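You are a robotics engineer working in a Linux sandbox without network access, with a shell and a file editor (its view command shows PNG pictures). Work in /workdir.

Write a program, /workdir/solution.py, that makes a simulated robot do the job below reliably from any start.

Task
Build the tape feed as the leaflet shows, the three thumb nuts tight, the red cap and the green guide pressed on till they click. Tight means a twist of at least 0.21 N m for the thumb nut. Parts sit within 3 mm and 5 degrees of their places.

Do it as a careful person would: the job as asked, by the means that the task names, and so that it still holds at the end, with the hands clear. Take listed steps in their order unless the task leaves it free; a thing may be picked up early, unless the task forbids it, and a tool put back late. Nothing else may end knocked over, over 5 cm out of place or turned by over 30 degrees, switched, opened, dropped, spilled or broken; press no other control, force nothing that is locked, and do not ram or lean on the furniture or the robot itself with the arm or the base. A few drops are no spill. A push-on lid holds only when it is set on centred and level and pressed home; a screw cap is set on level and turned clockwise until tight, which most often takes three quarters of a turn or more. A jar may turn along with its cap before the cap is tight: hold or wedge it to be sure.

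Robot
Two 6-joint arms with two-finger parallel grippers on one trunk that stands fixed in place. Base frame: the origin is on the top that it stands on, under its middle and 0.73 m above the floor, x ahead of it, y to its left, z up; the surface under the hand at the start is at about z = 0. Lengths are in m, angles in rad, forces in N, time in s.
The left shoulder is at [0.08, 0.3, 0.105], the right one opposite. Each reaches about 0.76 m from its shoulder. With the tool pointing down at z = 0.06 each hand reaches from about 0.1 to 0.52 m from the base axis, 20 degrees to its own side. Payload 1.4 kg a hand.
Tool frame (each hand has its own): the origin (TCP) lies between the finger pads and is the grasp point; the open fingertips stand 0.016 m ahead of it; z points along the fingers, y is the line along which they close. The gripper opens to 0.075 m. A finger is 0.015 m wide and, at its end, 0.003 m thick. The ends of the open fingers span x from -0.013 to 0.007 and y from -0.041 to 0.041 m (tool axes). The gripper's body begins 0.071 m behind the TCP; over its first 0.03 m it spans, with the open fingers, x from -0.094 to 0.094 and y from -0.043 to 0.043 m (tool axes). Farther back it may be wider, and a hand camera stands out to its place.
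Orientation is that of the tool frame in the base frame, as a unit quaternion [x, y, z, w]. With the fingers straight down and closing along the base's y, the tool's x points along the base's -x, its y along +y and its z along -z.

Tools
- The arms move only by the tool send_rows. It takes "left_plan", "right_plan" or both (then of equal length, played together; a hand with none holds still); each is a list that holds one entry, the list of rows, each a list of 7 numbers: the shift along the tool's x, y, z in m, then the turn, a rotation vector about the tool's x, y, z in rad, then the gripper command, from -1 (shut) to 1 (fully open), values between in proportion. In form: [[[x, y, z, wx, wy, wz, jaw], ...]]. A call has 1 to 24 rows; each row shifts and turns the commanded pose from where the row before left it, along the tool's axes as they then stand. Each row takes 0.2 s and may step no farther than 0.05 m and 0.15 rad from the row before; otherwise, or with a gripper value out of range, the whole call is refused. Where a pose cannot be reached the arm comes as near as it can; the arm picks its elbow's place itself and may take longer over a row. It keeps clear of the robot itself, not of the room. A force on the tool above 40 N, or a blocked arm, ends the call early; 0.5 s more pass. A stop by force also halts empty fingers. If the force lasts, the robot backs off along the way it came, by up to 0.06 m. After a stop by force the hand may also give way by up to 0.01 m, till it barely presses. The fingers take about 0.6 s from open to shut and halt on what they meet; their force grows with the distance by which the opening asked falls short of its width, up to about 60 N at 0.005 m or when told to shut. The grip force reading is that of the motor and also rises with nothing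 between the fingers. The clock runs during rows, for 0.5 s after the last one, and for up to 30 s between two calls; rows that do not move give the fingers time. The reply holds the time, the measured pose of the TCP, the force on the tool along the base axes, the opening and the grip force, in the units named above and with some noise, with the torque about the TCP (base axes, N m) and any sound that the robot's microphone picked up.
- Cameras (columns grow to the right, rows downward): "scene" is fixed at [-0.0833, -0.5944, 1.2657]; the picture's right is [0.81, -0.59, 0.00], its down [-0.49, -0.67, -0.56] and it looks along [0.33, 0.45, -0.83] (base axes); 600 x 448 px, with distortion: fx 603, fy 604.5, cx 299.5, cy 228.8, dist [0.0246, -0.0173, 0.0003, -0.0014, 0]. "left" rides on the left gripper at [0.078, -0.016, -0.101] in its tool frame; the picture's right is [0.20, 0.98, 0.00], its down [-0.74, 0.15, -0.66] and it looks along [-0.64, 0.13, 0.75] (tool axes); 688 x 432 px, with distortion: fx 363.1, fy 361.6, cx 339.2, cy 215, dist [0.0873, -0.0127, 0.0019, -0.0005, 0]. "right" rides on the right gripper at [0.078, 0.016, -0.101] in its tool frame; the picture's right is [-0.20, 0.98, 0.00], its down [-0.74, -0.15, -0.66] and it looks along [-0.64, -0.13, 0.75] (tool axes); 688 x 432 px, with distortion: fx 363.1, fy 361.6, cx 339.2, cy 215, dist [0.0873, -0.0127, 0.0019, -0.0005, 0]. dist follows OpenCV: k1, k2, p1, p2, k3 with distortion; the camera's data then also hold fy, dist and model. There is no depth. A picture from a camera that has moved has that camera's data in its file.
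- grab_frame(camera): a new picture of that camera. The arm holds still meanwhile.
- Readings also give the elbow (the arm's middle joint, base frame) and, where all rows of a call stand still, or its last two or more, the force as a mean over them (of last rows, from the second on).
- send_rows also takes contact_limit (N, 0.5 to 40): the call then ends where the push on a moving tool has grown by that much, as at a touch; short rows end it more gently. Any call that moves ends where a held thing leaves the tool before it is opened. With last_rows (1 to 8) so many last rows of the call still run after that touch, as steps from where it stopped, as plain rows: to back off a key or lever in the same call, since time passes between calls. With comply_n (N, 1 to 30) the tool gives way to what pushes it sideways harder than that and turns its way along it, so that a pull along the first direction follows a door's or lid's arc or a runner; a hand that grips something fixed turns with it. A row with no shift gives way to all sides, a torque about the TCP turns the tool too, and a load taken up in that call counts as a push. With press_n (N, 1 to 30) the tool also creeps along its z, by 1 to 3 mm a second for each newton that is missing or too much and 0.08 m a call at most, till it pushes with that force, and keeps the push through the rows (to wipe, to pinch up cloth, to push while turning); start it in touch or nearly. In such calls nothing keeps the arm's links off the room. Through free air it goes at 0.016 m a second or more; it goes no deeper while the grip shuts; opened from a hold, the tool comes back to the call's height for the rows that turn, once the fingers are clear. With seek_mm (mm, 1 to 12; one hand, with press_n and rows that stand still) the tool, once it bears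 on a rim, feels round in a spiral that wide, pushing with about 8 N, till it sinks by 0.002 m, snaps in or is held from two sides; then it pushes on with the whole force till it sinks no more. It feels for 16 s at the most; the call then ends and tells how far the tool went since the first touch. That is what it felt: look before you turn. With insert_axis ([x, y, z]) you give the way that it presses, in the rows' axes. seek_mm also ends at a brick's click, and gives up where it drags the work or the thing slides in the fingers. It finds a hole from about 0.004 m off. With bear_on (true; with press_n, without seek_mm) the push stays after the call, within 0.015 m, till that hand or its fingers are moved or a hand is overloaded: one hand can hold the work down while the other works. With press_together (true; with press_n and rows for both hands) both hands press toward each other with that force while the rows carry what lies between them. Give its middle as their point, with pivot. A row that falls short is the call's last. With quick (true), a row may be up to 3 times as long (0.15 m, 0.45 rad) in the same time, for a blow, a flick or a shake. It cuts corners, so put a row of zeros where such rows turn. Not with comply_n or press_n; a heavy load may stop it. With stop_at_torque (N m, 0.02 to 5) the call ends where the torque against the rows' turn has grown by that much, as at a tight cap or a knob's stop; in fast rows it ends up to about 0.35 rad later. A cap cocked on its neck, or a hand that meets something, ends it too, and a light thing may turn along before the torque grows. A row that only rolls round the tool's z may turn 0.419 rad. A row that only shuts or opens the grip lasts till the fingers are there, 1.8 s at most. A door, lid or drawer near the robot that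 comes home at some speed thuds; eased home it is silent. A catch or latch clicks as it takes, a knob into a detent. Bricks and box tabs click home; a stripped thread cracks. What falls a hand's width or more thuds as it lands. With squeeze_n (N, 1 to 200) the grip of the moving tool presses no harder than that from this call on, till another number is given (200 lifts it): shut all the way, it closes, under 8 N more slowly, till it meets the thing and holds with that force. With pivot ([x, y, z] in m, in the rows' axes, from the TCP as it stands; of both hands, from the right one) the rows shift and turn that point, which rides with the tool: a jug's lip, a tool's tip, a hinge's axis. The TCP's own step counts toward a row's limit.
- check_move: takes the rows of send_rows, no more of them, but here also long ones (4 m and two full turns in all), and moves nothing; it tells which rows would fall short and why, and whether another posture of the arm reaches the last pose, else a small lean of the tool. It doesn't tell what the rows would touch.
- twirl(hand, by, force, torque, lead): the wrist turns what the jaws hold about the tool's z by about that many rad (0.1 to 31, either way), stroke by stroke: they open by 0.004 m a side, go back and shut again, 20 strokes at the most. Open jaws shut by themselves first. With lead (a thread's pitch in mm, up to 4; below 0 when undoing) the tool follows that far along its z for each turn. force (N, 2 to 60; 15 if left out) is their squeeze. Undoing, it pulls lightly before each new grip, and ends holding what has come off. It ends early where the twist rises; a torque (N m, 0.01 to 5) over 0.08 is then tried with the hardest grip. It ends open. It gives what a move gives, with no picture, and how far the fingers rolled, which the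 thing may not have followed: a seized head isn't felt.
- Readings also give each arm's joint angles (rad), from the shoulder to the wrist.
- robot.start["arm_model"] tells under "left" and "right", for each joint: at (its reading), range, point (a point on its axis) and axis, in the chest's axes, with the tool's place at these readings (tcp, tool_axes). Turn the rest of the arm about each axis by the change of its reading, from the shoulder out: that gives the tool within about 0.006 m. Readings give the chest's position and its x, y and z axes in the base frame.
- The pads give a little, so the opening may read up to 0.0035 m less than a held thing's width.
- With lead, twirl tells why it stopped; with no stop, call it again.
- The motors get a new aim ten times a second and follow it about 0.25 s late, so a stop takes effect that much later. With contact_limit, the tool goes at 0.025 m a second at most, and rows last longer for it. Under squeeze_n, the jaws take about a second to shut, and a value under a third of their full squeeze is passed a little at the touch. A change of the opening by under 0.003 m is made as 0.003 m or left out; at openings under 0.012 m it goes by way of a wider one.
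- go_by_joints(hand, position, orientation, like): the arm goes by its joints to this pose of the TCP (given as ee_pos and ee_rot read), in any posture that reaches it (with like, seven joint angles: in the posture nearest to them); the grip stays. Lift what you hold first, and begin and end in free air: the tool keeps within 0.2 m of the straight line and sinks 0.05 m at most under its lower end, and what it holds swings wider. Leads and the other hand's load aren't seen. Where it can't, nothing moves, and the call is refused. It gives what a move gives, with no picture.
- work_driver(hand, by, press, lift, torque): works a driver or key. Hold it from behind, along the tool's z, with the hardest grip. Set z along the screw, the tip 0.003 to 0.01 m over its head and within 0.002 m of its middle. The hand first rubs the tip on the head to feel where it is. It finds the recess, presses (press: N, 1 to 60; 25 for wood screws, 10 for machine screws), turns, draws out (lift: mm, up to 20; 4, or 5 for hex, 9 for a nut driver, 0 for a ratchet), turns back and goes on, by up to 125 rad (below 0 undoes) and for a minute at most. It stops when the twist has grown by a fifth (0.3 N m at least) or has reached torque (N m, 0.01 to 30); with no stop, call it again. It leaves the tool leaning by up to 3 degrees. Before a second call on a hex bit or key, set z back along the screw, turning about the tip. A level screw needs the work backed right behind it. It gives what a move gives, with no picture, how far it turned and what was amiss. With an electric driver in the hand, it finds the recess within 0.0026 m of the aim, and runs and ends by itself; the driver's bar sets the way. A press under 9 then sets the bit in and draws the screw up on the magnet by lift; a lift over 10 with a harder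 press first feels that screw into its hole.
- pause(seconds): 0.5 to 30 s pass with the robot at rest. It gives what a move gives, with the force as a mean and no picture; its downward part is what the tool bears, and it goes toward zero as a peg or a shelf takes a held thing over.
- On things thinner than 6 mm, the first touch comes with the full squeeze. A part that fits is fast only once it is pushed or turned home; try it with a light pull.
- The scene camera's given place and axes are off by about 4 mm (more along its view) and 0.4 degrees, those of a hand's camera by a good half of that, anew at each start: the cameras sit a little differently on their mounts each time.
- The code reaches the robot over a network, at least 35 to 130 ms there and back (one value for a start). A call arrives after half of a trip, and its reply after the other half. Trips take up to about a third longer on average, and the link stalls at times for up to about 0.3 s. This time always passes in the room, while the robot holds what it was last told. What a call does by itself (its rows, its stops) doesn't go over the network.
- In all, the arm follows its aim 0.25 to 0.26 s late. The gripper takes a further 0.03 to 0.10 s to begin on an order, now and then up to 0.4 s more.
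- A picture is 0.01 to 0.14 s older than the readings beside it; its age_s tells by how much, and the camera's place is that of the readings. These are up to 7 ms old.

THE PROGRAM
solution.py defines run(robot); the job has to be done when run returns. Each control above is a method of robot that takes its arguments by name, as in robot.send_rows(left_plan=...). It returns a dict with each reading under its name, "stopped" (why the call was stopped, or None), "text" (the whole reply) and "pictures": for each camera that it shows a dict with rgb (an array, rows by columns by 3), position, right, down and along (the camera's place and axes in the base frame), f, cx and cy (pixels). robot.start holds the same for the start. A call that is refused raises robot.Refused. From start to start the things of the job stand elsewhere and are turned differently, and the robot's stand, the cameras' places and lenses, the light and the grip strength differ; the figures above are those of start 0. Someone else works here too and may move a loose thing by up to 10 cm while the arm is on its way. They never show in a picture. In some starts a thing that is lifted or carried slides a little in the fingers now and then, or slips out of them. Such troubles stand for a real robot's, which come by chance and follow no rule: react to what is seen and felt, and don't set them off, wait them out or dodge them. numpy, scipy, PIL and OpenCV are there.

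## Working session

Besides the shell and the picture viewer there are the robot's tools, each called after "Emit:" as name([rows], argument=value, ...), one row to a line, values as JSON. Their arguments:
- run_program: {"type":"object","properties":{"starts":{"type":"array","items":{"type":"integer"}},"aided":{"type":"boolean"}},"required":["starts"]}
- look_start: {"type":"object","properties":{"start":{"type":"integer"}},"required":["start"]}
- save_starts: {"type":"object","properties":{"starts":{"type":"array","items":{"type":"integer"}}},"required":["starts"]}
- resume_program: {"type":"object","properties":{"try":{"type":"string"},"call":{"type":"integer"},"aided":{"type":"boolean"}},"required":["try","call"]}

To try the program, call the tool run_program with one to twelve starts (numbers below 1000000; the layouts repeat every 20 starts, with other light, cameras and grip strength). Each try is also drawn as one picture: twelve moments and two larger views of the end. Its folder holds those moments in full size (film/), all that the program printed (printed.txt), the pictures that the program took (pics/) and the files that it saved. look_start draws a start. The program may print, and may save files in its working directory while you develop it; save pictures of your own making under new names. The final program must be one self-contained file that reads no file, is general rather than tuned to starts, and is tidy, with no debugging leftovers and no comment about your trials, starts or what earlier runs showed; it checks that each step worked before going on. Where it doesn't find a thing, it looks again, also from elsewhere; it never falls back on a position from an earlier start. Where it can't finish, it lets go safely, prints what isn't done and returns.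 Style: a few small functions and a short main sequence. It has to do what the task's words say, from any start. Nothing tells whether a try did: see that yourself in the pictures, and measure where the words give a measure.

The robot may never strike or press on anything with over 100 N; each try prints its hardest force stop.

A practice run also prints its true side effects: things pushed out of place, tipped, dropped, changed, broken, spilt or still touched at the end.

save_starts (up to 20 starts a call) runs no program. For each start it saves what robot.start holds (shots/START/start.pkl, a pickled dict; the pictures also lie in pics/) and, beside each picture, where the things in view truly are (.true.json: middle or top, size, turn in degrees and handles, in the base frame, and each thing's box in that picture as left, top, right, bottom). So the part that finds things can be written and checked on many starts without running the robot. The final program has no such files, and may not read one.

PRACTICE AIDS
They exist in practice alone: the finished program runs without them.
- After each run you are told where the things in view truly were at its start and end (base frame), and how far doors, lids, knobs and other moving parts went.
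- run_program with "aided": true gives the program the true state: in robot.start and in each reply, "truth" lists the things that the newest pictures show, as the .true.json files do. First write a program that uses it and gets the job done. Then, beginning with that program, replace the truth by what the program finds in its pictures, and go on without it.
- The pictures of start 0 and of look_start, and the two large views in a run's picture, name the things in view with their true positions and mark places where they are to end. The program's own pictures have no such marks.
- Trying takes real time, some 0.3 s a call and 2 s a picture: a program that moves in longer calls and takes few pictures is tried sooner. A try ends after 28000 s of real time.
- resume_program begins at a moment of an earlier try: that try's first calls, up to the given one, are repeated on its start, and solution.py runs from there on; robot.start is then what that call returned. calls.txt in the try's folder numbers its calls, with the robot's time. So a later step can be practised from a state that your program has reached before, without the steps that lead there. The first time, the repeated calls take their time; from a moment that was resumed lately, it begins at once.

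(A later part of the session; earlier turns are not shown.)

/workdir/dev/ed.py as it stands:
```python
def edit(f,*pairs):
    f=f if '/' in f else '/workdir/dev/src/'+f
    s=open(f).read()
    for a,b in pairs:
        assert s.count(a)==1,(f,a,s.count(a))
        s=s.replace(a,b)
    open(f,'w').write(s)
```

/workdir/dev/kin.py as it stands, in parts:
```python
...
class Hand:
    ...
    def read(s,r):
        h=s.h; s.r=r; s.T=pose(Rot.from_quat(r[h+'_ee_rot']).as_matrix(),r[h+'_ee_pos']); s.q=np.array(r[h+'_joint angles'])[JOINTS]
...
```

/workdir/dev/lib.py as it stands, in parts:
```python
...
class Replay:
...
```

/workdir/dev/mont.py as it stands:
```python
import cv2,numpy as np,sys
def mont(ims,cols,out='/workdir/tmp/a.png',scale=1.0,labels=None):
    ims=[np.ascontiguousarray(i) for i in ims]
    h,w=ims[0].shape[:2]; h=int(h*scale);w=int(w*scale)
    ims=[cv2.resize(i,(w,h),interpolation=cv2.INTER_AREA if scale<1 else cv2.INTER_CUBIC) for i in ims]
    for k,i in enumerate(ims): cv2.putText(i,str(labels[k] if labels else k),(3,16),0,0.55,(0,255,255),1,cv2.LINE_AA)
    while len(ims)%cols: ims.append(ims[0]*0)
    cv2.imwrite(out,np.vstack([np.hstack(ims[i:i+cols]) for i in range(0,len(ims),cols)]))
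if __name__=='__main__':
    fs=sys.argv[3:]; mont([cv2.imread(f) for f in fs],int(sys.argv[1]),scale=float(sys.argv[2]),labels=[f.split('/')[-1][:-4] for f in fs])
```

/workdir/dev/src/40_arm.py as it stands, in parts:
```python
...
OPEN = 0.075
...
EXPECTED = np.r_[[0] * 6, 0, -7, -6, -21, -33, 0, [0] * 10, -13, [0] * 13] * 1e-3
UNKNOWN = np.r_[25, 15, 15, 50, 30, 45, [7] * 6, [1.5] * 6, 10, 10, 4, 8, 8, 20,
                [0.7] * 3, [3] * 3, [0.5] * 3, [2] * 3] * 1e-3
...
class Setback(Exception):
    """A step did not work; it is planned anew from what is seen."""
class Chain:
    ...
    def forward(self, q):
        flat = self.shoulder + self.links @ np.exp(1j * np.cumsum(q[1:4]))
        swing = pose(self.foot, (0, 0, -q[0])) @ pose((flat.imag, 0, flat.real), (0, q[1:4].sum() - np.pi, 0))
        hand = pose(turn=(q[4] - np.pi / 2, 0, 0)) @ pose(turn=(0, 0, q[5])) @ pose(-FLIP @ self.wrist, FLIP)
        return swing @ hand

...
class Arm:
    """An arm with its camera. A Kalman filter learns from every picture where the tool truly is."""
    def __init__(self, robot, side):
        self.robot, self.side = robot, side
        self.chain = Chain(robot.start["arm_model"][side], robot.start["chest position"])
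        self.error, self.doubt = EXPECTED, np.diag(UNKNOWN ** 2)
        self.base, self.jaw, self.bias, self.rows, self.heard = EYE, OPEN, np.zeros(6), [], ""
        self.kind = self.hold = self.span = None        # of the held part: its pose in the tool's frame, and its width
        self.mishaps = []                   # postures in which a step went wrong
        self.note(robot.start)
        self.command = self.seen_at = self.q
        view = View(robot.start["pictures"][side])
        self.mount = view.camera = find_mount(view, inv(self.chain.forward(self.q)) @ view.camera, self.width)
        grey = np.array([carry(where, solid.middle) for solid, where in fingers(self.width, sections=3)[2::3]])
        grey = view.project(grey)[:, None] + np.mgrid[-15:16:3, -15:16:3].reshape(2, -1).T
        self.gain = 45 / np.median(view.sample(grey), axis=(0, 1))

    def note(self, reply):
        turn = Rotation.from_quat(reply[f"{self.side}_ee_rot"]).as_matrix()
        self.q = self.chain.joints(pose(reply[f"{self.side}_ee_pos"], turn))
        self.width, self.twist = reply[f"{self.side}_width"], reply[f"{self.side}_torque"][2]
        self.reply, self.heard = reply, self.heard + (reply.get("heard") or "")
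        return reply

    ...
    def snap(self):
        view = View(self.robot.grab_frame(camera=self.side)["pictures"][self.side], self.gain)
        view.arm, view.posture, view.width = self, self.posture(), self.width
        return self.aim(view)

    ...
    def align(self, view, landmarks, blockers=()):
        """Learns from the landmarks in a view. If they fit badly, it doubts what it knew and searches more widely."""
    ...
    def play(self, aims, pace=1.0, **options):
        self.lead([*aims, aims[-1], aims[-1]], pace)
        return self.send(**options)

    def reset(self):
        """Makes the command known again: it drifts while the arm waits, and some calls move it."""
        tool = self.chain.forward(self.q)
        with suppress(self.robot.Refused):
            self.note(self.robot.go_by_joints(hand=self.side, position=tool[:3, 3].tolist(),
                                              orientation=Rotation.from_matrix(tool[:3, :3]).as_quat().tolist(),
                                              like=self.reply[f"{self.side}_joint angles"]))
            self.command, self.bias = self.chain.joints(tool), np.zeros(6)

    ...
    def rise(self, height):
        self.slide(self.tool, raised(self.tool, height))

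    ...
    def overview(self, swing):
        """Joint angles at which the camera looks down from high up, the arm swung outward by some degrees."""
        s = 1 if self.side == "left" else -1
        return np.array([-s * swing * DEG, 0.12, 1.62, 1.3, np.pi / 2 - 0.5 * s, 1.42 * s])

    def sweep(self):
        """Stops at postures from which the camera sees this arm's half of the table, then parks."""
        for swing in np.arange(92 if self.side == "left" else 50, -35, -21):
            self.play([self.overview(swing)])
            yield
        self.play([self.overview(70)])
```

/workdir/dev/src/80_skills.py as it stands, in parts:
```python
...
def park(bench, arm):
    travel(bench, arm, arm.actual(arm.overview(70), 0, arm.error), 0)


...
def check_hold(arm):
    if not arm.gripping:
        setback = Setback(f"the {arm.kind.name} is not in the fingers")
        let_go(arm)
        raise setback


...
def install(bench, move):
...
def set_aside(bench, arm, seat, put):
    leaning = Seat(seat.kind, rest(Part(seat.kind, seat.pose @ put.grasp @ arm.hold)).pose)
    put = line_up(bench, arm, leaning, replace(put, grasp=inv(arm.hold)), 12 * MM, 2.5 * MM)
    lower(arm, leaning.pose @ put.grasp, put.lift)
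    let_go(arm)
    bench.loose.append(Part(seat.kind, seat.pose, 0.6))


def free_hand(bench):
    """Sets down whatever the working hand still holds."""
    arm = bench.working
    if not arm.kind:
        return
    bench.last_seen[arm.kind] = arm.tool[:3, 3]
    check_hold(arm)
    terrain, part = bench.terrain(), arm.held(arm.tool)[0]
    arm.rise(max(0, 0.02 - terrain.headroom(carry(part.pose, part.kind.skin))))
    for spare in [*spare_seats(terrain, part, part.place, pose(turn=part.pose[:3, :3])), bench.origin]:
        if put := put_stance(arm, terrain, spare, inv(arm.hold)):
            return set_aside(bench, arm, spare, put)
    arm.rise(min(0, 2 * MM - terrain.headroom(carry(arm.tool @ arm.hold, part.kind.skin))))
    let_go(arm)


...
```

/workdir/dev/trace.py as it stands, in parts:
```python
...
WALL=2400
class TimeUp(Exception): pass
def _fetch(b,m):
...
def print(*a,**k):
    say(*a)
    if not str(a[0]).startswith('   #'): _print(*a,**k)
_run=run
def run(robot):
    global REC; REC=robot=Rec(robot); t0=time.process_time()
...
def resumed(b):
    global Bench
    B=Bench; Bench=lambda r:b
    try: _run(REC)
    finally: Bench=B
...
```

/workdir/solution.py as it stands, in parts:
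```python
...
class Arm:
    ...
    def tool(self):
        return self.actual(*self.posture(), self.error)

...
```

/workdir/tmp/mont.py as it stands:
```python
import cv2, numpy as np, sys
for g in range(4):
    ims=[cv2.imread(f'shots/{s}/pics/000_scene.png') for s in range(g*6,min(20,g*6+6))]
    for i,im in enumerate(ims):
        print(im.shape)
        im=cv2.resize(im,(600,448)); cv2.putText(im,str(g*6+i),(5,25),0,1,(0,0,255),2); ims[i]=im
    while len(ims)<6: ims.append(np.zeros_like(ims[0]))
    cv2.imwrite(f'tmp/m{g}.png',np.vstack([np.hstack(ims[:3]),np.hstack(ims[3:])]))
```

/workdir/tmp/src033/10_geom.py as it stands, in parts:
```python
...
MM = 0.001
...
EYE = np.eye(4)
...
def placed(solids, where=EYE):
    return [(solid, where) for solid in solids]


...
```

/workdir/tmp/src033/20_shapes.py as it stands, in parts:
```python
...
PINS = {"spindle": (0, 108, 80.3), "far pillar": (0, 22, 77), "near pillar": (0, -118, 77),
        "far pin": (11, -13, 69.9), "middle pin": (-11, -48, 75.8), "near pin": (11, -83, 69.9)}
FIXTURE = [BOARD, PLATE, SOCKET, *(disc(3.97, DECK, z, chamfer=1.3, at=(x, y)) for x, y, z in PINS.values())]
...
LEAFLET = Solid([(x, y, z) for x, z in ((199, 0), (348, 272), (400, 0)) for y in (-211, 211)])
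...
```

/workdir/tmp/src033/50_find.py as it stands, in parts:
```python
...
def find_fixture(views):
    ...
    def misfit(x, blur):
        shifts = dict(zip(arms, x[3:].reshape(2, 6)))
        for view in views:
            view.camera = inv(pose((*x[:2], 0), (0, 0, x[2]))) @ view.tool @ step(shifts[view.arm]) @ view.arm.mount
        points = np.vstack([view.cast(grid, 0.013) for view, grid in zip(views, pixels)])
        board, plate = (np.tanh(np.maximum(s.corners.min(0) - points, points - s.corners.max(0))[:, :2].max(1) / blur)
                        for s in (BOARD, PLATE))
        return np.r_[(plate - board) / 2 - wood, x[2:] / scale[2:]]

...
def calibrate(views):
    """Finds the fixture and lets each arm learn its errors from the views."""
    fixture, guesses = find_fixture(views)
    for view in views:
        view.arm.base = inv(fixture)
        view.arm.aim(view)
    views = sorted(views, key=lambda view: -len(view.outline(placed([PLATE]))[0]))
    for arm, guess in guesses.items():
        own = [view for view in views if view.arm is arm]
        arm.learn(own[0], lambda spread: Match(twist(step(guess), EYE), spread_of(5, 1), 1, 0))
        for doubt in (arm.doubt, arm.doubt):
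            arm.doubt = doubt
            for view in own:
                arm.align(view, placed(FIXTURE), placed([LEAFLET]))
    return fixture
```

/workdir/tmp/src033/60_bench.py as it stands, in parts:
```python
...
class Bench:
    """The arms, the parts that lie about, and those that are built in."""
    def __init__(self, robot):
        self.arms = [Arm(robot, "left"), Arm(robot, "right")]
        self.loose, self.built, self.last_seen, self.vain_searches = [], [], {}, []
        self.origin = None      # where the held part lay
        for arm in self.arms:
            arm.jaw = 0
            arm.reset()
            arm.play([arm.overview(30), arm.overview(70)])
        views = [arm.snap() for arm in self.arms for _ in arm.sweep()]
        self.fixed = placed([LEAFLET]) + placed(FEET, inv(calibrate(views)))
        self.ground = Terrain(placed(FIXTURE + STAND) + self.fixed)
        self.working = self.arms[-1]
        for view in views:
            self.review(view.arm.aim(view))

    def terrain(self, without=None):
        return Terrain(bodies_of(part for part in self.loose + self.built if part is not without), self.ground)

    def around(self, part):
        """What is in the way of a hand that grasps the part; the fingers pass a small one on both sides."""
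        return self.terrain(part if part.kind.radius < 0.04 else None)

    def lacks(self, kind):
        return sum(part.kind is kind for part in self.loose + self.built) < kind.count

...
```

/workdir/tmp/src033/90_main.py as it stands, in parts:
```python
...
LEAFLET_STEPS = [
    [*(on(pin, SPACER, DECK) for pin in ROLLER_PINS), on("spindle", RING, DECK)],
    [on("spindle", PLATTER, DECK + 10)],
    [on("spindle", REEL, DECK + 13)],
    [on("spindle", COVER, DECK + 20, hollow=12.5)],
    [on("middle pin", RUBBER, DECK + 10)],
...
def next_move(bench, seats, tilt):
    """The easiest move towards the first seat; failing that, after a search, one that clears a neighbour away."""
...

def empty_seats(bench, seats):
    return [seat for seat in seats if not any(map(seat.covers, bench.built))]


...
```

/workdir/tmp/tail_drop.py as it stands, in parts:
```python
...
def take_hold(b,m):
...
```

View /workdir/tmp/a.png

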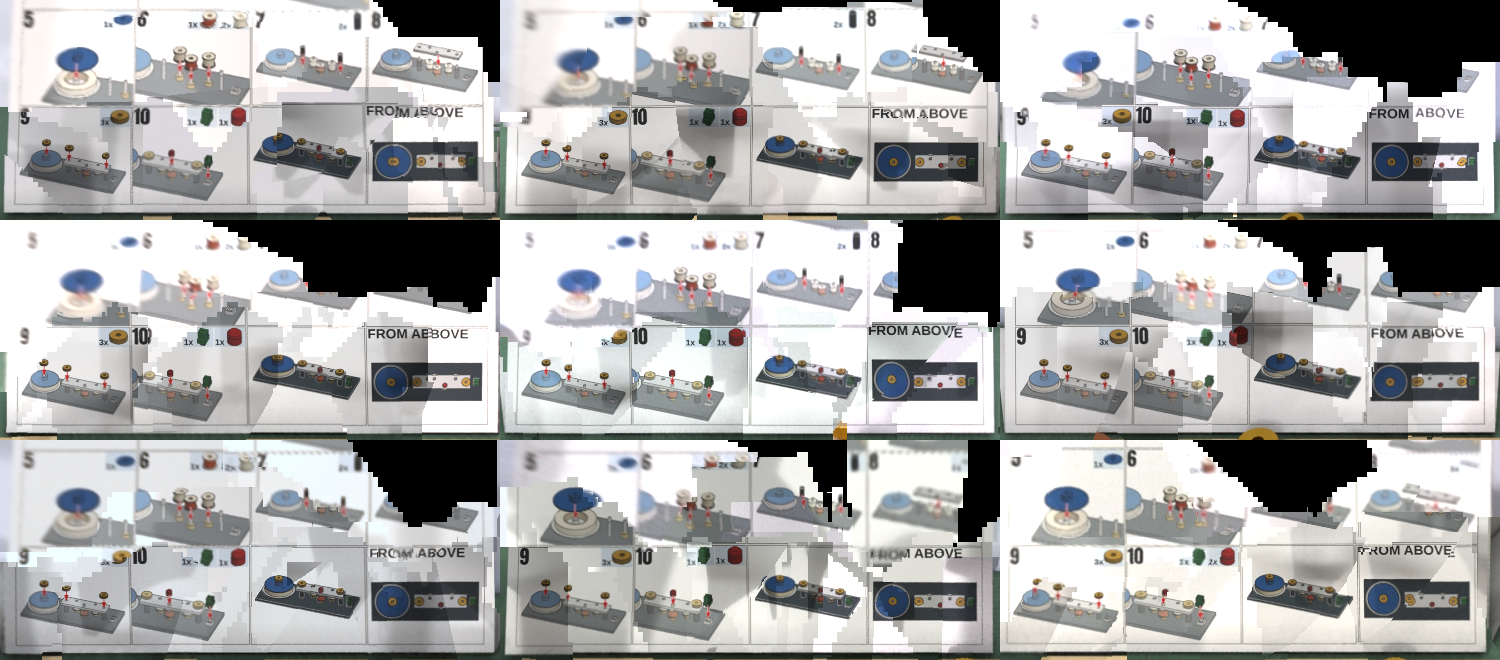

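```bash
cd /workdir/dev; cat t12.py; echo ------; cat smoke.py; echo ------; cat lib.py; echo -----; cat dbg.py; echo ----; cat rp.py
```

```text
from lib import *
L=pickle.load(open('../tmp/layouts.pkl','rb')); K={k.name:k for k in KINDS+[RUBBER]}
def mk(n):
    F,F0,V,T=survey_data(n); b=Bench.__new__(Bench); b.arms=list(dict.fromkeys(v.arm for v in V)); b.built=[]; b.loose=[]
    b.fixed=placed([LEAFLET])+placed(FEET,inv(F)); b.ground=Terrain(placed(FIXTURE+STAND)+b.fixed)
    for v in V: b.review(v.arm.aim(v))
    for a in b.arms: a.q=a.overview(60)
    return b,T
if __name__=='__main__':
  for n in map(int,sys.argv[1:]):
    t0=time.time(); b,T=mk(n); pickle.dump([(p.kind.name,p.pose,p.score) for p in b.loose],open(f'../tmp/loose{n}.pkl','wb'))
    from collections import Counter
    want=Counter(s.kind.name for st in LEAFLET_STEPS for s in st); got=Counter(p.kind.name for p in b.loose)
    print(n,'%.0fs'%(time.time()-t0),'missing',dict(want-got),'extra',[(p.kind.name,round(p.score,2),(p.place*1000).round()) for p in b.loose if p.kind.name in got-want],'low',[(p.kind.name,round(float(p.score),2)) for p in b.loose if p.score<.6],flush=True)
------
# runs /workdir/solution.py against a recorded run's replies (no physics): catches Python errors
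import sys,os,runpy,glob,pickle,json,numpy as np,cv2,tempfile
from scipy.spatial.transform import Rotation
run=glob.glob('/workdir/runs/'+(sys.argv[1] if len(sys.argv)>1 else '025_start60')+'*')[0]; N=int(sys.argv[2]) if len(sys.argv)>2 else 70
start,log=pickle.load(open(run+'/rec.pkl','rb'))
def pic(cam,meta):
    for x in sorted(glob.glob(f'{run}/pics/*_{cam}.png')):
        if np.allclose(json.load(open(x[:-3]+'json'))['position'],meta['position'],atol=1e-9): return dict(meta,rgb=cv2.imread(x)[...,::-1].copy())
class Done(BaseException): pass
class R:
    class Refused(Exception): pass
    def __init__(s): s.start=start; s.n=0; s.last=start; s.pics={}
    def __getattr__(s,name):
        def call(**kw):
            s.n+=1
            if s.n>N: raise Done()
            if s.n<=len(log) and log[s.n-1][0]==name and s.n<=30:
                r=log[s.n-1][2]
                if name=='grab_frame': r=dict(r,pictures={c:pic(c,m) for c,m in r['pictures'].items()}); s.pics.update(r['pictures'])
                else: s.last=r
                return r
            if name=='grab_frame': return dict(pictures=s.pics)
            r=dict(s.last,stopped=None)
            for h in('left','right'):
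                for row in kw.get(h+'_plan',[[]])[0]:
                    Q=Rotation.from_quat(r[h+'_ee_rot']); r[h+'_ee_pos']=list(r[h+'_ee_pos']+Q.apply(row[:3])); r[h+'_ee_rot']=list((Q*Rotation.from_rotvec(row[3:6])).as_quat())
            s.last=r; return r
        return call
os.chdir(tempfile.mkdtemp())
try: runpy.run_path('/workdir/solution.py')['run'](R())
except Done: print('smoke ok')
if os.path.exists('log.txt'): print(open('log.txt').read()[:600])
------
import glob,pickle,sys,json,os,time
sys.path.insert(0,'/workdir/dev')
for _f in sorted(glob.glob('/workdir/dev/src/*.py')): exec(compile(open(_f).read(),_f,'exec'))
from mont import mont
np.set_printoptions(precision=2,suppress=True,linewidth=200)
def overlay(view,bodies,blockers=(),scale=2,im=None,col=(255,0,255),gamma=.8):
    if im is None: im=cv2.resize((255*(np.clip(view.rgb,0,255)/255)**gamma).astype(np.uint8)[...,::-1],None,fx=scale,fy=scale,interpolation=cv2.INTER_CUBIC)
    if bodies:
        pts=view.outline(bodies,blockers)[0]
        for u in view.project(pts): cv2.circle(im,tuple(int(16*((a+.5)*scale-.5)) for a in u),12,col,-1,cv2.LINE_AA,4)
    return im
def crop(view,im,point,half=60,scale=2):
    u=(view.project(np.array(point,float))*scale).astype(int); h=int(half*scale); im=cv2.copyMakeBorder(im,h,h,h,h,cv2.BORDER_CONSTANT); u=np.clip(u,0,np.array(im.shape[1::-1])-2*h)
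    return im[u[1]:u[1]+2*h,u[0]:u[0]+2*h]
def picture(run,n,cam,meta):
    f=sorted(glob.glob(f'{run}/pics/*_{cam}.png'))
    for x in f:
        j=json.load(open(x[:-3]+'json'))
        if np.allclose(j['position'],meta['position'],atol=1e-9) and np.allclose(j['right'],meta['right'],atol=1e-9) and abs(j.get('age_s',0)-meta.get('age_s',0))<1e-9:
            return dict(meta,rgb=cv2.imread(x)[...,::-1].copy())
    raise KeyError((n,cam))
class EndOfLog(Exception): pass
class Replay:
    class Refused(Exception): pass
    def __init__(s,run):
        s.run=run; s.start,s.log=pickle.load(open(run+'/rec.pkl','rb')); s.n=0
    def __getattr__(s,name):
        def call(**kw):
            if s.n>=len(s.log): raise EndOfLog()
            nm,k0,r=s.log[s.n]; s.n+=1
            if nm!=name: raise EndOfLog(f'diverged at {s.n}: {name} vs {nm}')
            if isinstance(r,str): raise s.Refused(r)
            if name=='grab_frame': r=dict(r,pictures={c:picture(s.run,s.n,c,m) for c,m in r['pictures'].items()})
            return r
        return call
    def truth(s):
        out=[]
        for r in [s.start]+[l[2] for l in s.log if not isinstance(l[2],str)]:
            for t in r.get('truth') or []:
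                if not any(o['name']==t['name'] and norm(np.subtract(o['centre'],t['centre']))<.005 for o in out): out.append(t)
        return out
def logged_views(run):
    """arms, [(arm, view)] from a recorded run, without running the program."""
    rb=Replay(run); arms={h:Arm(rb,h) for h in('left','right')}; out=[]
    while rb.n<len(rb.log):
        name,kw,r=rb.log[rb.n]
        if name=='grab_frame': a=arms[kw['camera']]; v=a.snap(); v.n=rb.n; out.append((a,v)); continue
        rb.n+=1
        if isinstance(r,str): continue
        for h,a in arms.items():
            a.note(r)
            if name=='go_by_joints' and kw['hand']==h: a.command=a.chain.joints(pose(kw['position'],Rotation.from_quat(kw['orientation']).as_matrix()))
            elif name=='send_rows' and h+'_plan' in kw:
                T=a.chain.forward(a.command)
                for row in kw[h+'_plan'][0]: T=T@step(np.array(row[:6]))
                a.command=a.chain.joints(T)
                if np.abs(a.command-a.q).max()>.04: a.command=a.q
    return rb,arms,out
SURVEYS=sorted(['/workdir/runs/010_start21']+glob.glob('/workdir/runs/01[12]_*'),key=lambda r:r[-2:])
def survey_data(n):
    F,F0,V,T=pickle.load(open(f'/workdir/tmp/survey{n}.pkl','rb'))
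    for v in V: v.rgb=v.rgb.astype(np.float32)
    return F,F0,V,T
import io
class _U(pickle.Unpickler):
    def find_class(s,m,n): return globals()[n] if n in('Bench','Arm','Chain','Part','Solid','Match','Seat') else super().find_class(m,n)
    def persistent_load(s,p): return {k.name:k for k in KINDS+[RUBBER]}[p[1]] if p[0]=='k' else LEAFLET if p[0]=='l' else None
def loads(b): return _U(io.BytesIO(b)).load()
def run_views(run,which=None):
    """{call number: View} of a traced run, with .loose/.built/.held parts"""
    start,log=pickle.load(open(run+'/rec.pkl','rb')); out={}
    metas=[(r['pictures'],) for n,k,r in log if n=='grab_frame']
    for b in pickle.load(open(run+'/views.pkl','rb')):
        d=loads(b)
        if which is not None and d['n'] not in which: continue
        meta=next(m[d['side']] for m, in metas if d['side'] in m and norm(np.array(m[d['side']]['position'])-(d['read'] if d['read'].ndim==1 else d['read'][:3,3]))<1e-9)
        v=View(picture(run,d['n'],d['side'],meta),d['gain']); v.camera,v.tool,v.width,v.posture,v.side,v.n=d['camera'],d['tool'],d['width'],d['posture'],d['side'],d['n']
        v.hand=fingers(v.width,v.tool)
        for k in('loose','built','held'): setattr(v,k,[Part(*x) for x in d[k]])
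        out[d['n']]=v
    return out
-----

# ================= development only
import pickle, time, os, sys
np.set_printoptions(precision=1,suppress=True,linewidth=200)
class Rec:
    def __init__(s,robot): s._r=robot; s.start=robot.start; s.Refused=robot.Refused; s.log=[]; s.n=0; s.verbose=True
    def __getattr__(s,name):
        def call(**kw):
            s.n+=1
            try: r=getattr(s._r,name)(**kw)
            except s.Refused as e: s.log.append((name,kw,str(e))); print('   #%d %s REFUSED %s'%(s.n,name,e)); raise
            s.log.append((name,kw,{k:({c:{a:b for a,b in p.items() if a!='rgb'} for c,p in v.items()} if k=='pictures' else v) for k,v in r.items()}))
            extra={k:v for k,v in r.items() if v and not k.startswith(('left_','right_','chest','left joints','right joints')) and k not in('t','text','pictures','truth','arm_model','stops so far','head pan, tilt') and not k.startswith('stopped in')}
            if extra and s.verbose: print('   #%d %s'%(s.n,name),extra)
            return r
        return call
    def save(s): pickle.dump(({k:v for k,v in s.start.items()},s.log),open('rec.pkl','wb'))
REC=None
def overlay(view,bodies,blockers=(),scale=2,im=None,col=(255,0,255),gamma=.8):
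    if im is None: im=cv2.resize((255*(np.clip(view.rgb,0,255)/255)**gamma).astype(np.uint8)[...,::-1],None,fx=scale,fy=scale,interpolation=cv2.INTER_CUBIC)
    if bodies:
        pts=view.outline(bodies,blockers)[0]
        for u in view.project(pts): cv2.circle(im,tuple(int(16*((a+.5)*scale-.5)) for a in u),10,col,-1,cv2.LINE_AA,4)
    return im
def shot(view,bodies,tag=''):
    os.makedirs('dbg',exist_ok=True); cv2.imwrite('dbg/%03d_%s.jpg'%(REC.n,tag.replace(' ','_')),overlay(view,bodies)[:720])
----
# replay of the pose filter on a traced run's views
from lib import *
def first_state(run):
    st=pickle.load(open(run+'/states.pkl','rb')); d=loads(st[min(st)]); arms={}
    for x in d['arms']:
        a=Arm.__new__(Arm); a.__dict__.update(x); a.chain=Chain.__new__(Chain); a.chain.__dict__.update(x['chain']); arms[a.side]=a
    return arms,placed([LEAFLET])+placed(FEET,d['feet'])
def replay(run,V=None,side=None,align=None):
    arms,fixed=first_state(run); V=V or run_views(run); out=[]
    for n,v in V.items():
        if side and v.side!=side: continue
        a=v.arm=arms[v.side]; a.aim(v)
        m=(align or Arm.align)(a,v,placed(FIXTURE)+bodies_of(v.built),fixed+bodies_of(v.loose+v.held)); out.append((n,v.side,m))
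    return arms,out
```

```bash
cd /workdir/dev; export OMP_NUM_THREADS=1 OPENBLAS_NUM_THREADS=1; cat > t61.py <<'E'
from lib import *
for run in sys.argv[1:]:
    rb=Replay(run); M={'left':[],'right':[]}
    al=Arm.align
    def g(a,v,*x):
        m=al(a,v,*x); M[a.side].append(m); return m
    Arm.align=g; Bench.review=lambda *a:None
    Bench(rb); Arm.align=al
    o=[]
    for s,ms in M.items():
        ms=ms[len(ms)//2:]; o.append('%s %.2f len %.0f'%(s,np.average([m.support for m in ms],weights=[m.length for m in ms]),sum(m.length for m in ms)))
    print(run[-12:],*o,flush=True)
E
ls -d ../runs/03[2-4]* ../runs/027* | xargs -P2 -n 22 python3 t61.py
```

```text
/027_start80 left 0.83 len 4703 right 0.77 len 2859
033_start189 left 0.84 len 4921 right 0.84 len 2780
/027_start85 left 0.84 len 5407 right 0.79 len 2597
033_start190 left 0.82 len 4448 right 0.81 len 2758
/027_start87 left 0.83 len 4771 right 0.78 len 2850
033_start191 left 0.81 len 4848 right 0.85 len 2965
033_start194 left 0.79 len 6926 right 0.77 len 1841
/027_start89 left 0.84 len 4744 right 0.86 len 2812
033_start197 left 0.80 len 4722 right 0.85 len 3128
/027_start90 left 0.83 len 4538 right 0.82 len 2772
033_start198 left 0.81 len 4662 right 0.80 len 2263
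/027_start92 left 0.81 len 5152 right 0.83 len 2523
/027_start94 left 0.80 len 6944 right 0.75 len 1865
034_start200 left 0.82 len 4719 right 0.78 len 2792
034_start201 left 0.84 len 4514 right 0.79 len 2956
/027_start97 left 0.77 len 4684 right 0.80 len 3075
034_start202 left 0.80 len 4483 right 0.80 len 3097
032_start160 left 0.82 len 4482 right 0.81 len 2969
034_start203 left 0.80 len 7121 right 0.78 len 1906
032_start161 left 0.82 len 4866 right 0.80 len 2904
034_start204 left 0.83 len 4591 right 0.89 len 3078
032_start164 left 0.82 len 5012 right 0.82 len 3017
034_start205 left 0.85 len 5322 right 0.76 len 2540
032_start172 left 0.82 len 5198 right 0.84 len 2508
034_start206 left 0.84 len 4537 right 0.79 len 2945
032_start173 left 0.86 len 4341 right 0.80 len 3103
034_start207 left 0.85 len 4681 right 0.80 len 2880
032_start175 left 0.81 len 5002 right 0.80 len 3064
034_start209 left 0.85 len 4914 right 0.89 len 2813
032_start176 left 0.79 len 4145 right 0.83 len 3246
034_start210 left 0.83 len 4351 right 0.81 len 2774
032_start179 left 0.81 len 4639 right 0.80 len 2931
034_start211 left 0.80 len 4909 right 0.86 len 2988
033_start182 left 0.79 len 4387 right 0.80 len 3151
034_start214 left 0.82 len 7217 right 0.78 len 1853
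033_start183 left 0.79 len 7374 right 0.74 len 1842
033_start185 left 0.82 len 5479 right 0.80 len 2650
033_start186 left 0.83 len 4544 right 0.81 len 2864
033_start187 left 0.83 len 4812 right 0.81 len 2912
033_start188 left 0.85 len 5361 right 0.83 len 2541
```

```bash
cd /workdir/dev; rm -rf ../tmp/src034; cp -r src ../tmp/src034; PYTHONPATH=. python3 - <<'E'
from ed import edit
edit('40_arm.py',
("""        self.error, self.doubt = EXPECTED, np.diag(UNKNOWN ** 2)
        self.base, self.jaw, self.bias, self.rows, self.heard = EYE, OPEN, np.zeros(6), [], ""
""","""        self.forget()
        self.jaw, self.bias, self.rows, self.heard = OPEN, np.zeros(6), [], ""
"""),
("""    def note(self, reply):
""","""    def forget(self):
        \"\"\"Drops what was learnt about the arm's errors and about its place beside the fixture.\"\"\"
        self.base, self.error, self.doubt = EYE, EXPECTED, np.diag(UNKNOWN ** 2)

    def note(self, reply):
"""),
("""        tool = self.chain.forward(self.q)
        with suppress(self.robot.Refused):
""","""        tool, self.rows = self.chain.forward(self.q), []
        with suppress(self.robot.Refused):
"""),
("""    def sweep(self):
        \"\"\"Stops at postures from which the camera sees this arm's half of the table, then parks.\"\"\"
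        for swing in np.arange(92 if self.side == "left" else 50, -35, -21):
            self.play([self.overview(swing)])
            yield
        self.play([self.overview(70)])
""","""    def sweep(self, offset):
        \"\"\"Takes pictures that cover this arm's half of the table, then parks.\"\"\"
        for swing in np.arange(92 if self.side == "left" else 50, -35, -21):
            self.play([self.overview(swing + offset)])
            yield self.snap()
        self.play([self.overview(70)])
"""))
edit('50_find.py',
("""            for view in own:
                arm.align(view, placed(FIXTURE), placed([LEAFLET]))
""","""            matches = [arm.align(view, placed(FIXTURE), placed([LEAFLET])) for view in own]
        if sum((match.support - 0.45) * match.length for match in matches) <= 0:
            raise Setback("the base plate is not to be made out")
"""))
edit('60_bench.py',
("""        self.origin = None      # where the held part lay
        for arm in self.arms:
            arm.jaw = 0
            arm.reset()
            arm.play([arm.overview(30), arm.overview(70)])
        views = [arm.snap() for arm in self.arms for _ in arm.sweep()]
""","""        self.working = self.arms[-1]
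        self.origin = None                  # where the held part lay
        self.fixed = self.ground = None     # what stands round the fixture, and the height map of it all

    def survey(self, offset):
        \"\"\"Looks over the whole table for the fixture and the parts, with the arms swung on by some degrees.\"\"\"
        for arm in self.arms:
            arm.jaw = 0
            arm.forget()
            arm.reset()
            arm.play([arm.overview(30), arm.overview(70)])
        views = [view for arm in self.arms for view in arm.sweep(offset)]
"""),
("""        self.working = self.arms[-1]
        for view in views:
""","""        for view in views:
"""))
s=open('src/90_main.py').read()
s=s[:s.index('def empty_seats')]+'''def make_move(bench, seats, tilt):
    free_hand(bench)
    move = next_move(bench, seats, tilt)
    take_hold(bench, move)
    if move.seat is seats[0]:
        install(bench, move)
    else:
        move.arm.rise(0.03)
        set_aside(bench, move.arm, move.seat, move.put)


def attempt(action, *arguments):
    """Tells whether the action went through. Whatever stops it, the robot has to go on and leave things safe."""
    try:
        action(*arguments)
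    except Exception as setback:
        print(f"Setback: {setback}.")
        return False
    return True


def empty_seats(bench, seats):
    return [seat for seat in seats if not any(map(seat.covers, bench.built))]


def fill(bench, seats):
    """Fills the seats of one step of the leaflet; tells whether that worked."""
    for tilt in [20, 0, 35] * (3 + 2 * len(seats)):
        if (seats := empty_seats(bench, seats)) and not attempt(make_move, bench, seats, tilt):
            bench.working.mishaps.append(bench.working.q)
            seats.append(seats.pop(0))
    return not empty_seats(bench, seats)


def stand_back(bench):
    free_hand(bench)
    park(bench, bench.working)


def run(robot):
    bench = Bench(robot)
    if any(attempt(bench.survey, offset) for offset in (0, 7, 14)):
        for arm in bench.arms[::-1]:
            attempt(peer, bench, np.array(PINS["middle pin"]) * (MM, MM, 0), 20, [arm])
        for seats in LEAFLET_STEPS:
            if not fill(bench, seats):
                break
        any(attempt(stand_back, bench) for _ in range(4))
    left = [seat.kind.name for seats in LEAFLET_STEPS for seat in empty_seats(bench, seats)]
    print(f"Not built in: {', '.join(left)}." if left else "The tape feed is built.")
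'''
open('src/90_main.py','w').write(s)
t=open('trace.py').read()
t=t.replace('class TimeUp(Exception)','class TimeUp(BaseException)').replace("B=Bench; Bench=lambda r:b","B=Bench; Bench=lambda r:b; b.survey=lambda *a:None")
t=t.replace("_run=run\n","""_attempt=attempt
def attempt(f,*a):
    def g(*a):
        try: f(*a)
        except Setback: raise
        except Exception:
            import traceback; print(traceback.format_exc()); raise
    return _attempt(g,*a)
_run=run
""")
open('trace.py','w').write(t)
E
cat build.sh; cat ../tmp/tail_drop.py; sed -n 1,400p src/90_main.py | tail -62
```

```text
#!/bin/bash
# build.sh [tail files...]  -> solution.py
cd /workdir; cat dev/src/*.py "$@" > solution.py
WALL=3300
_rng=np.random.default_rng(int(time.time()*1000)%100000); _dropped=set(); _th=take_hold
P_DROP={'spacer':.3,'thumb nut':.7,'green guide':1,'red cap':1,'platter':.7,'cover':.7,'bridge':.7,'reel':.7}
def take_hold(b,m):
    _th(b,m); key=(len(b.built),m.part.kind.name)
    if m.part.mounted or key in _dropped: return
    _dropped.add(key)
    if _rng.random()>P_DROP.get(m.part.kind.name,.4): return
    arm=m.arm; h=_rng.uniform(.025,.07); arm.rise(h); t=arm.tool
    g=pose(np.r_[_rng.uniform(-.012,.012,2),0])@t@pose(turn=(0,_rng.uniform(-.25,.25),0))
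    arm.slide(t,g); arm.jaw=min(arm.width+.015,OPEN); arm.lead([arm.command]*3); arm.send(); arm.set_jaw(0); arm.send()
    say('  #%d DROP'%REC.n,m.part.kind.name,'from %.0f'%(h*1000),mm(m.part.place))
    raise Setback('test drop of the '+m.part.kind.name)
        if move := cheapest(plan(bench, part, seat) for part in parts_for(bench, seat)):
            return move
    if not parts_for(bench, seat):
        raise Setback(f"the {seat.kind.name} is not to be seen")
    pairs = itertools.product([*parts_for(bench, seat), Part(seat.kind, seat.pose)], bench.loose)
    for part, other in sorted(pairs, key=lambda pair: gap(*pair)):
        later = next(later for seats in LEAFLET_STEPS for later in seats if later.kind is other.kind)
        if other is not part and not other.mounted and gap(part, other) < 0.08 and (move := plan(bench, other, later, False)):
            return move
    raise Setback(f"there is no way to the {seat.kind.name}")


def make_move(bench, seats, tilt):
    free_hand(bench)
    move = next_move(bench, seats, tilt)
    take_hold(bench, move)
    if move.seat is seats[0]:
        install(bench, move)
    else:
        move.arm.rise(0.03)
        set_aside(bench, move.arm, move.seat, move.put)


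def attempt(action, *arguments):
    """Tells whether the action went through. Whatever stops it, the robot has to go on and leave things safe."""
    try:
        action(*arguments)
    except Exception as setback:
        print(f"Setback: {setback}.")
        return False
    return True


def empty_seats(bench, seats):
    return [seat for seat in seats if not any(map(seat.covers, bench.built))]


def fill(bench, seats):
    """Fills the seats of one step of the leaflet; tells whether that worked."""
    for tilt in [20, 0, 35] * (3 + 2 * len(seats)):
        if (seats := empty_seats(bench, seats)) and not attempt(make_move, bench, seats, tilt):
            bench.working.mishaps.append(bench.working.q)
            seats.append(seats.pop(0))
    return not empty_seats(bench, seats)


def stand_back(bench):
    free_hand(bench)
    park(bench, bench.working)


def run(robot):
    bench = Bench(robot)
    if any(attempt(bench.survey, offset) for offset in (0, 7, 14)):
        for arm in bench.arms[::-1]:
            attempt(peer, bench, np.array(PINS["middle pin"]) * (MM, MM, 0), 20, [arm])
        for seats in LEAFLET_STEPS:
            if not fill(bench, seats):
                break
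        any(attempt(stand_back, bench) for _ in range(4))
    left = [seat.kind.name for seats in LEAFLET_STEPS for seat in empty_seats(bench, seats)]
    print(f"Not built in: {', '.join(left)}." if left else "The tape feed is built.")
```

```bash
cd /workdir/dev; PYTHONPATH=. python3 - <<'E'
from ed import edit
edit('80_skills.py',
("""    bench.last_seen[arm.kind] = arm.tool[:3, 3]
    check_hold(arm)
""","""    arm.reset()
    bench.last_seen[arm.kind] = arm.tool[:3, 3]
    check_hold(arm)
"""))
E
cd ..; dev/build.sh dev/dbg.py dev/trace.py tmp/tail_full.py; python3 dev/smoke.py 034_start200 70 2>&1 | tail -12; dev/build.sh; python3 dev/smoke.py 034_start200 70 2>&1 | tail -5; wc solution.py; python3 -m pyflakes solution.py 2>&1 | head; grep -nE "open\(|pickle|imwrite|truth|start [0-9]|trial|debug" solution.py; awk 'length>130' solution.py | wc -l
```

```text
smoke ok
  #30 PEER [-11. -48.   0.] 20
  #34 align [ 0.2 -0.6  0.   0.9  0.  -0. ] sup 0.03 len 1332
  #34 PEER [-11. -48.   0.] 20
  #41 align [ 0.6  0.7  0.1 -1.1  2.2  0.3] sup 0.04 len 1857
#41 t43 wall28 spacer cost 0.2 left at [100. -29.] yaw -105 lean 0 lift 0.0 op 34 sl 0.35 | at [ 11. -13.] yaw -45 lean 0 lift 0.0 op 25 sl 0.42  
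  #44 align [-0.8 -0.1  0.7  1.7  3.   0.1] sup 0.09 len 1723
Setback: the spacer does not lie as expected.
  #44 PEER [ 99.5 -28.7   9.2] 0
  #47 align [-0.8 -0.1 -0.3  0.2  0.1 -0. ] sup 0.04 len 1487
  #47 PEER [ 110.4 -184.4   14.1] 0
  #50 align [-1.4  0.8 -0.4 
Setback: the spacer does not lie as expected.
smoke ok
 1611 10195 79019 solution.py
python3.13: No module named pyflakes
1
```

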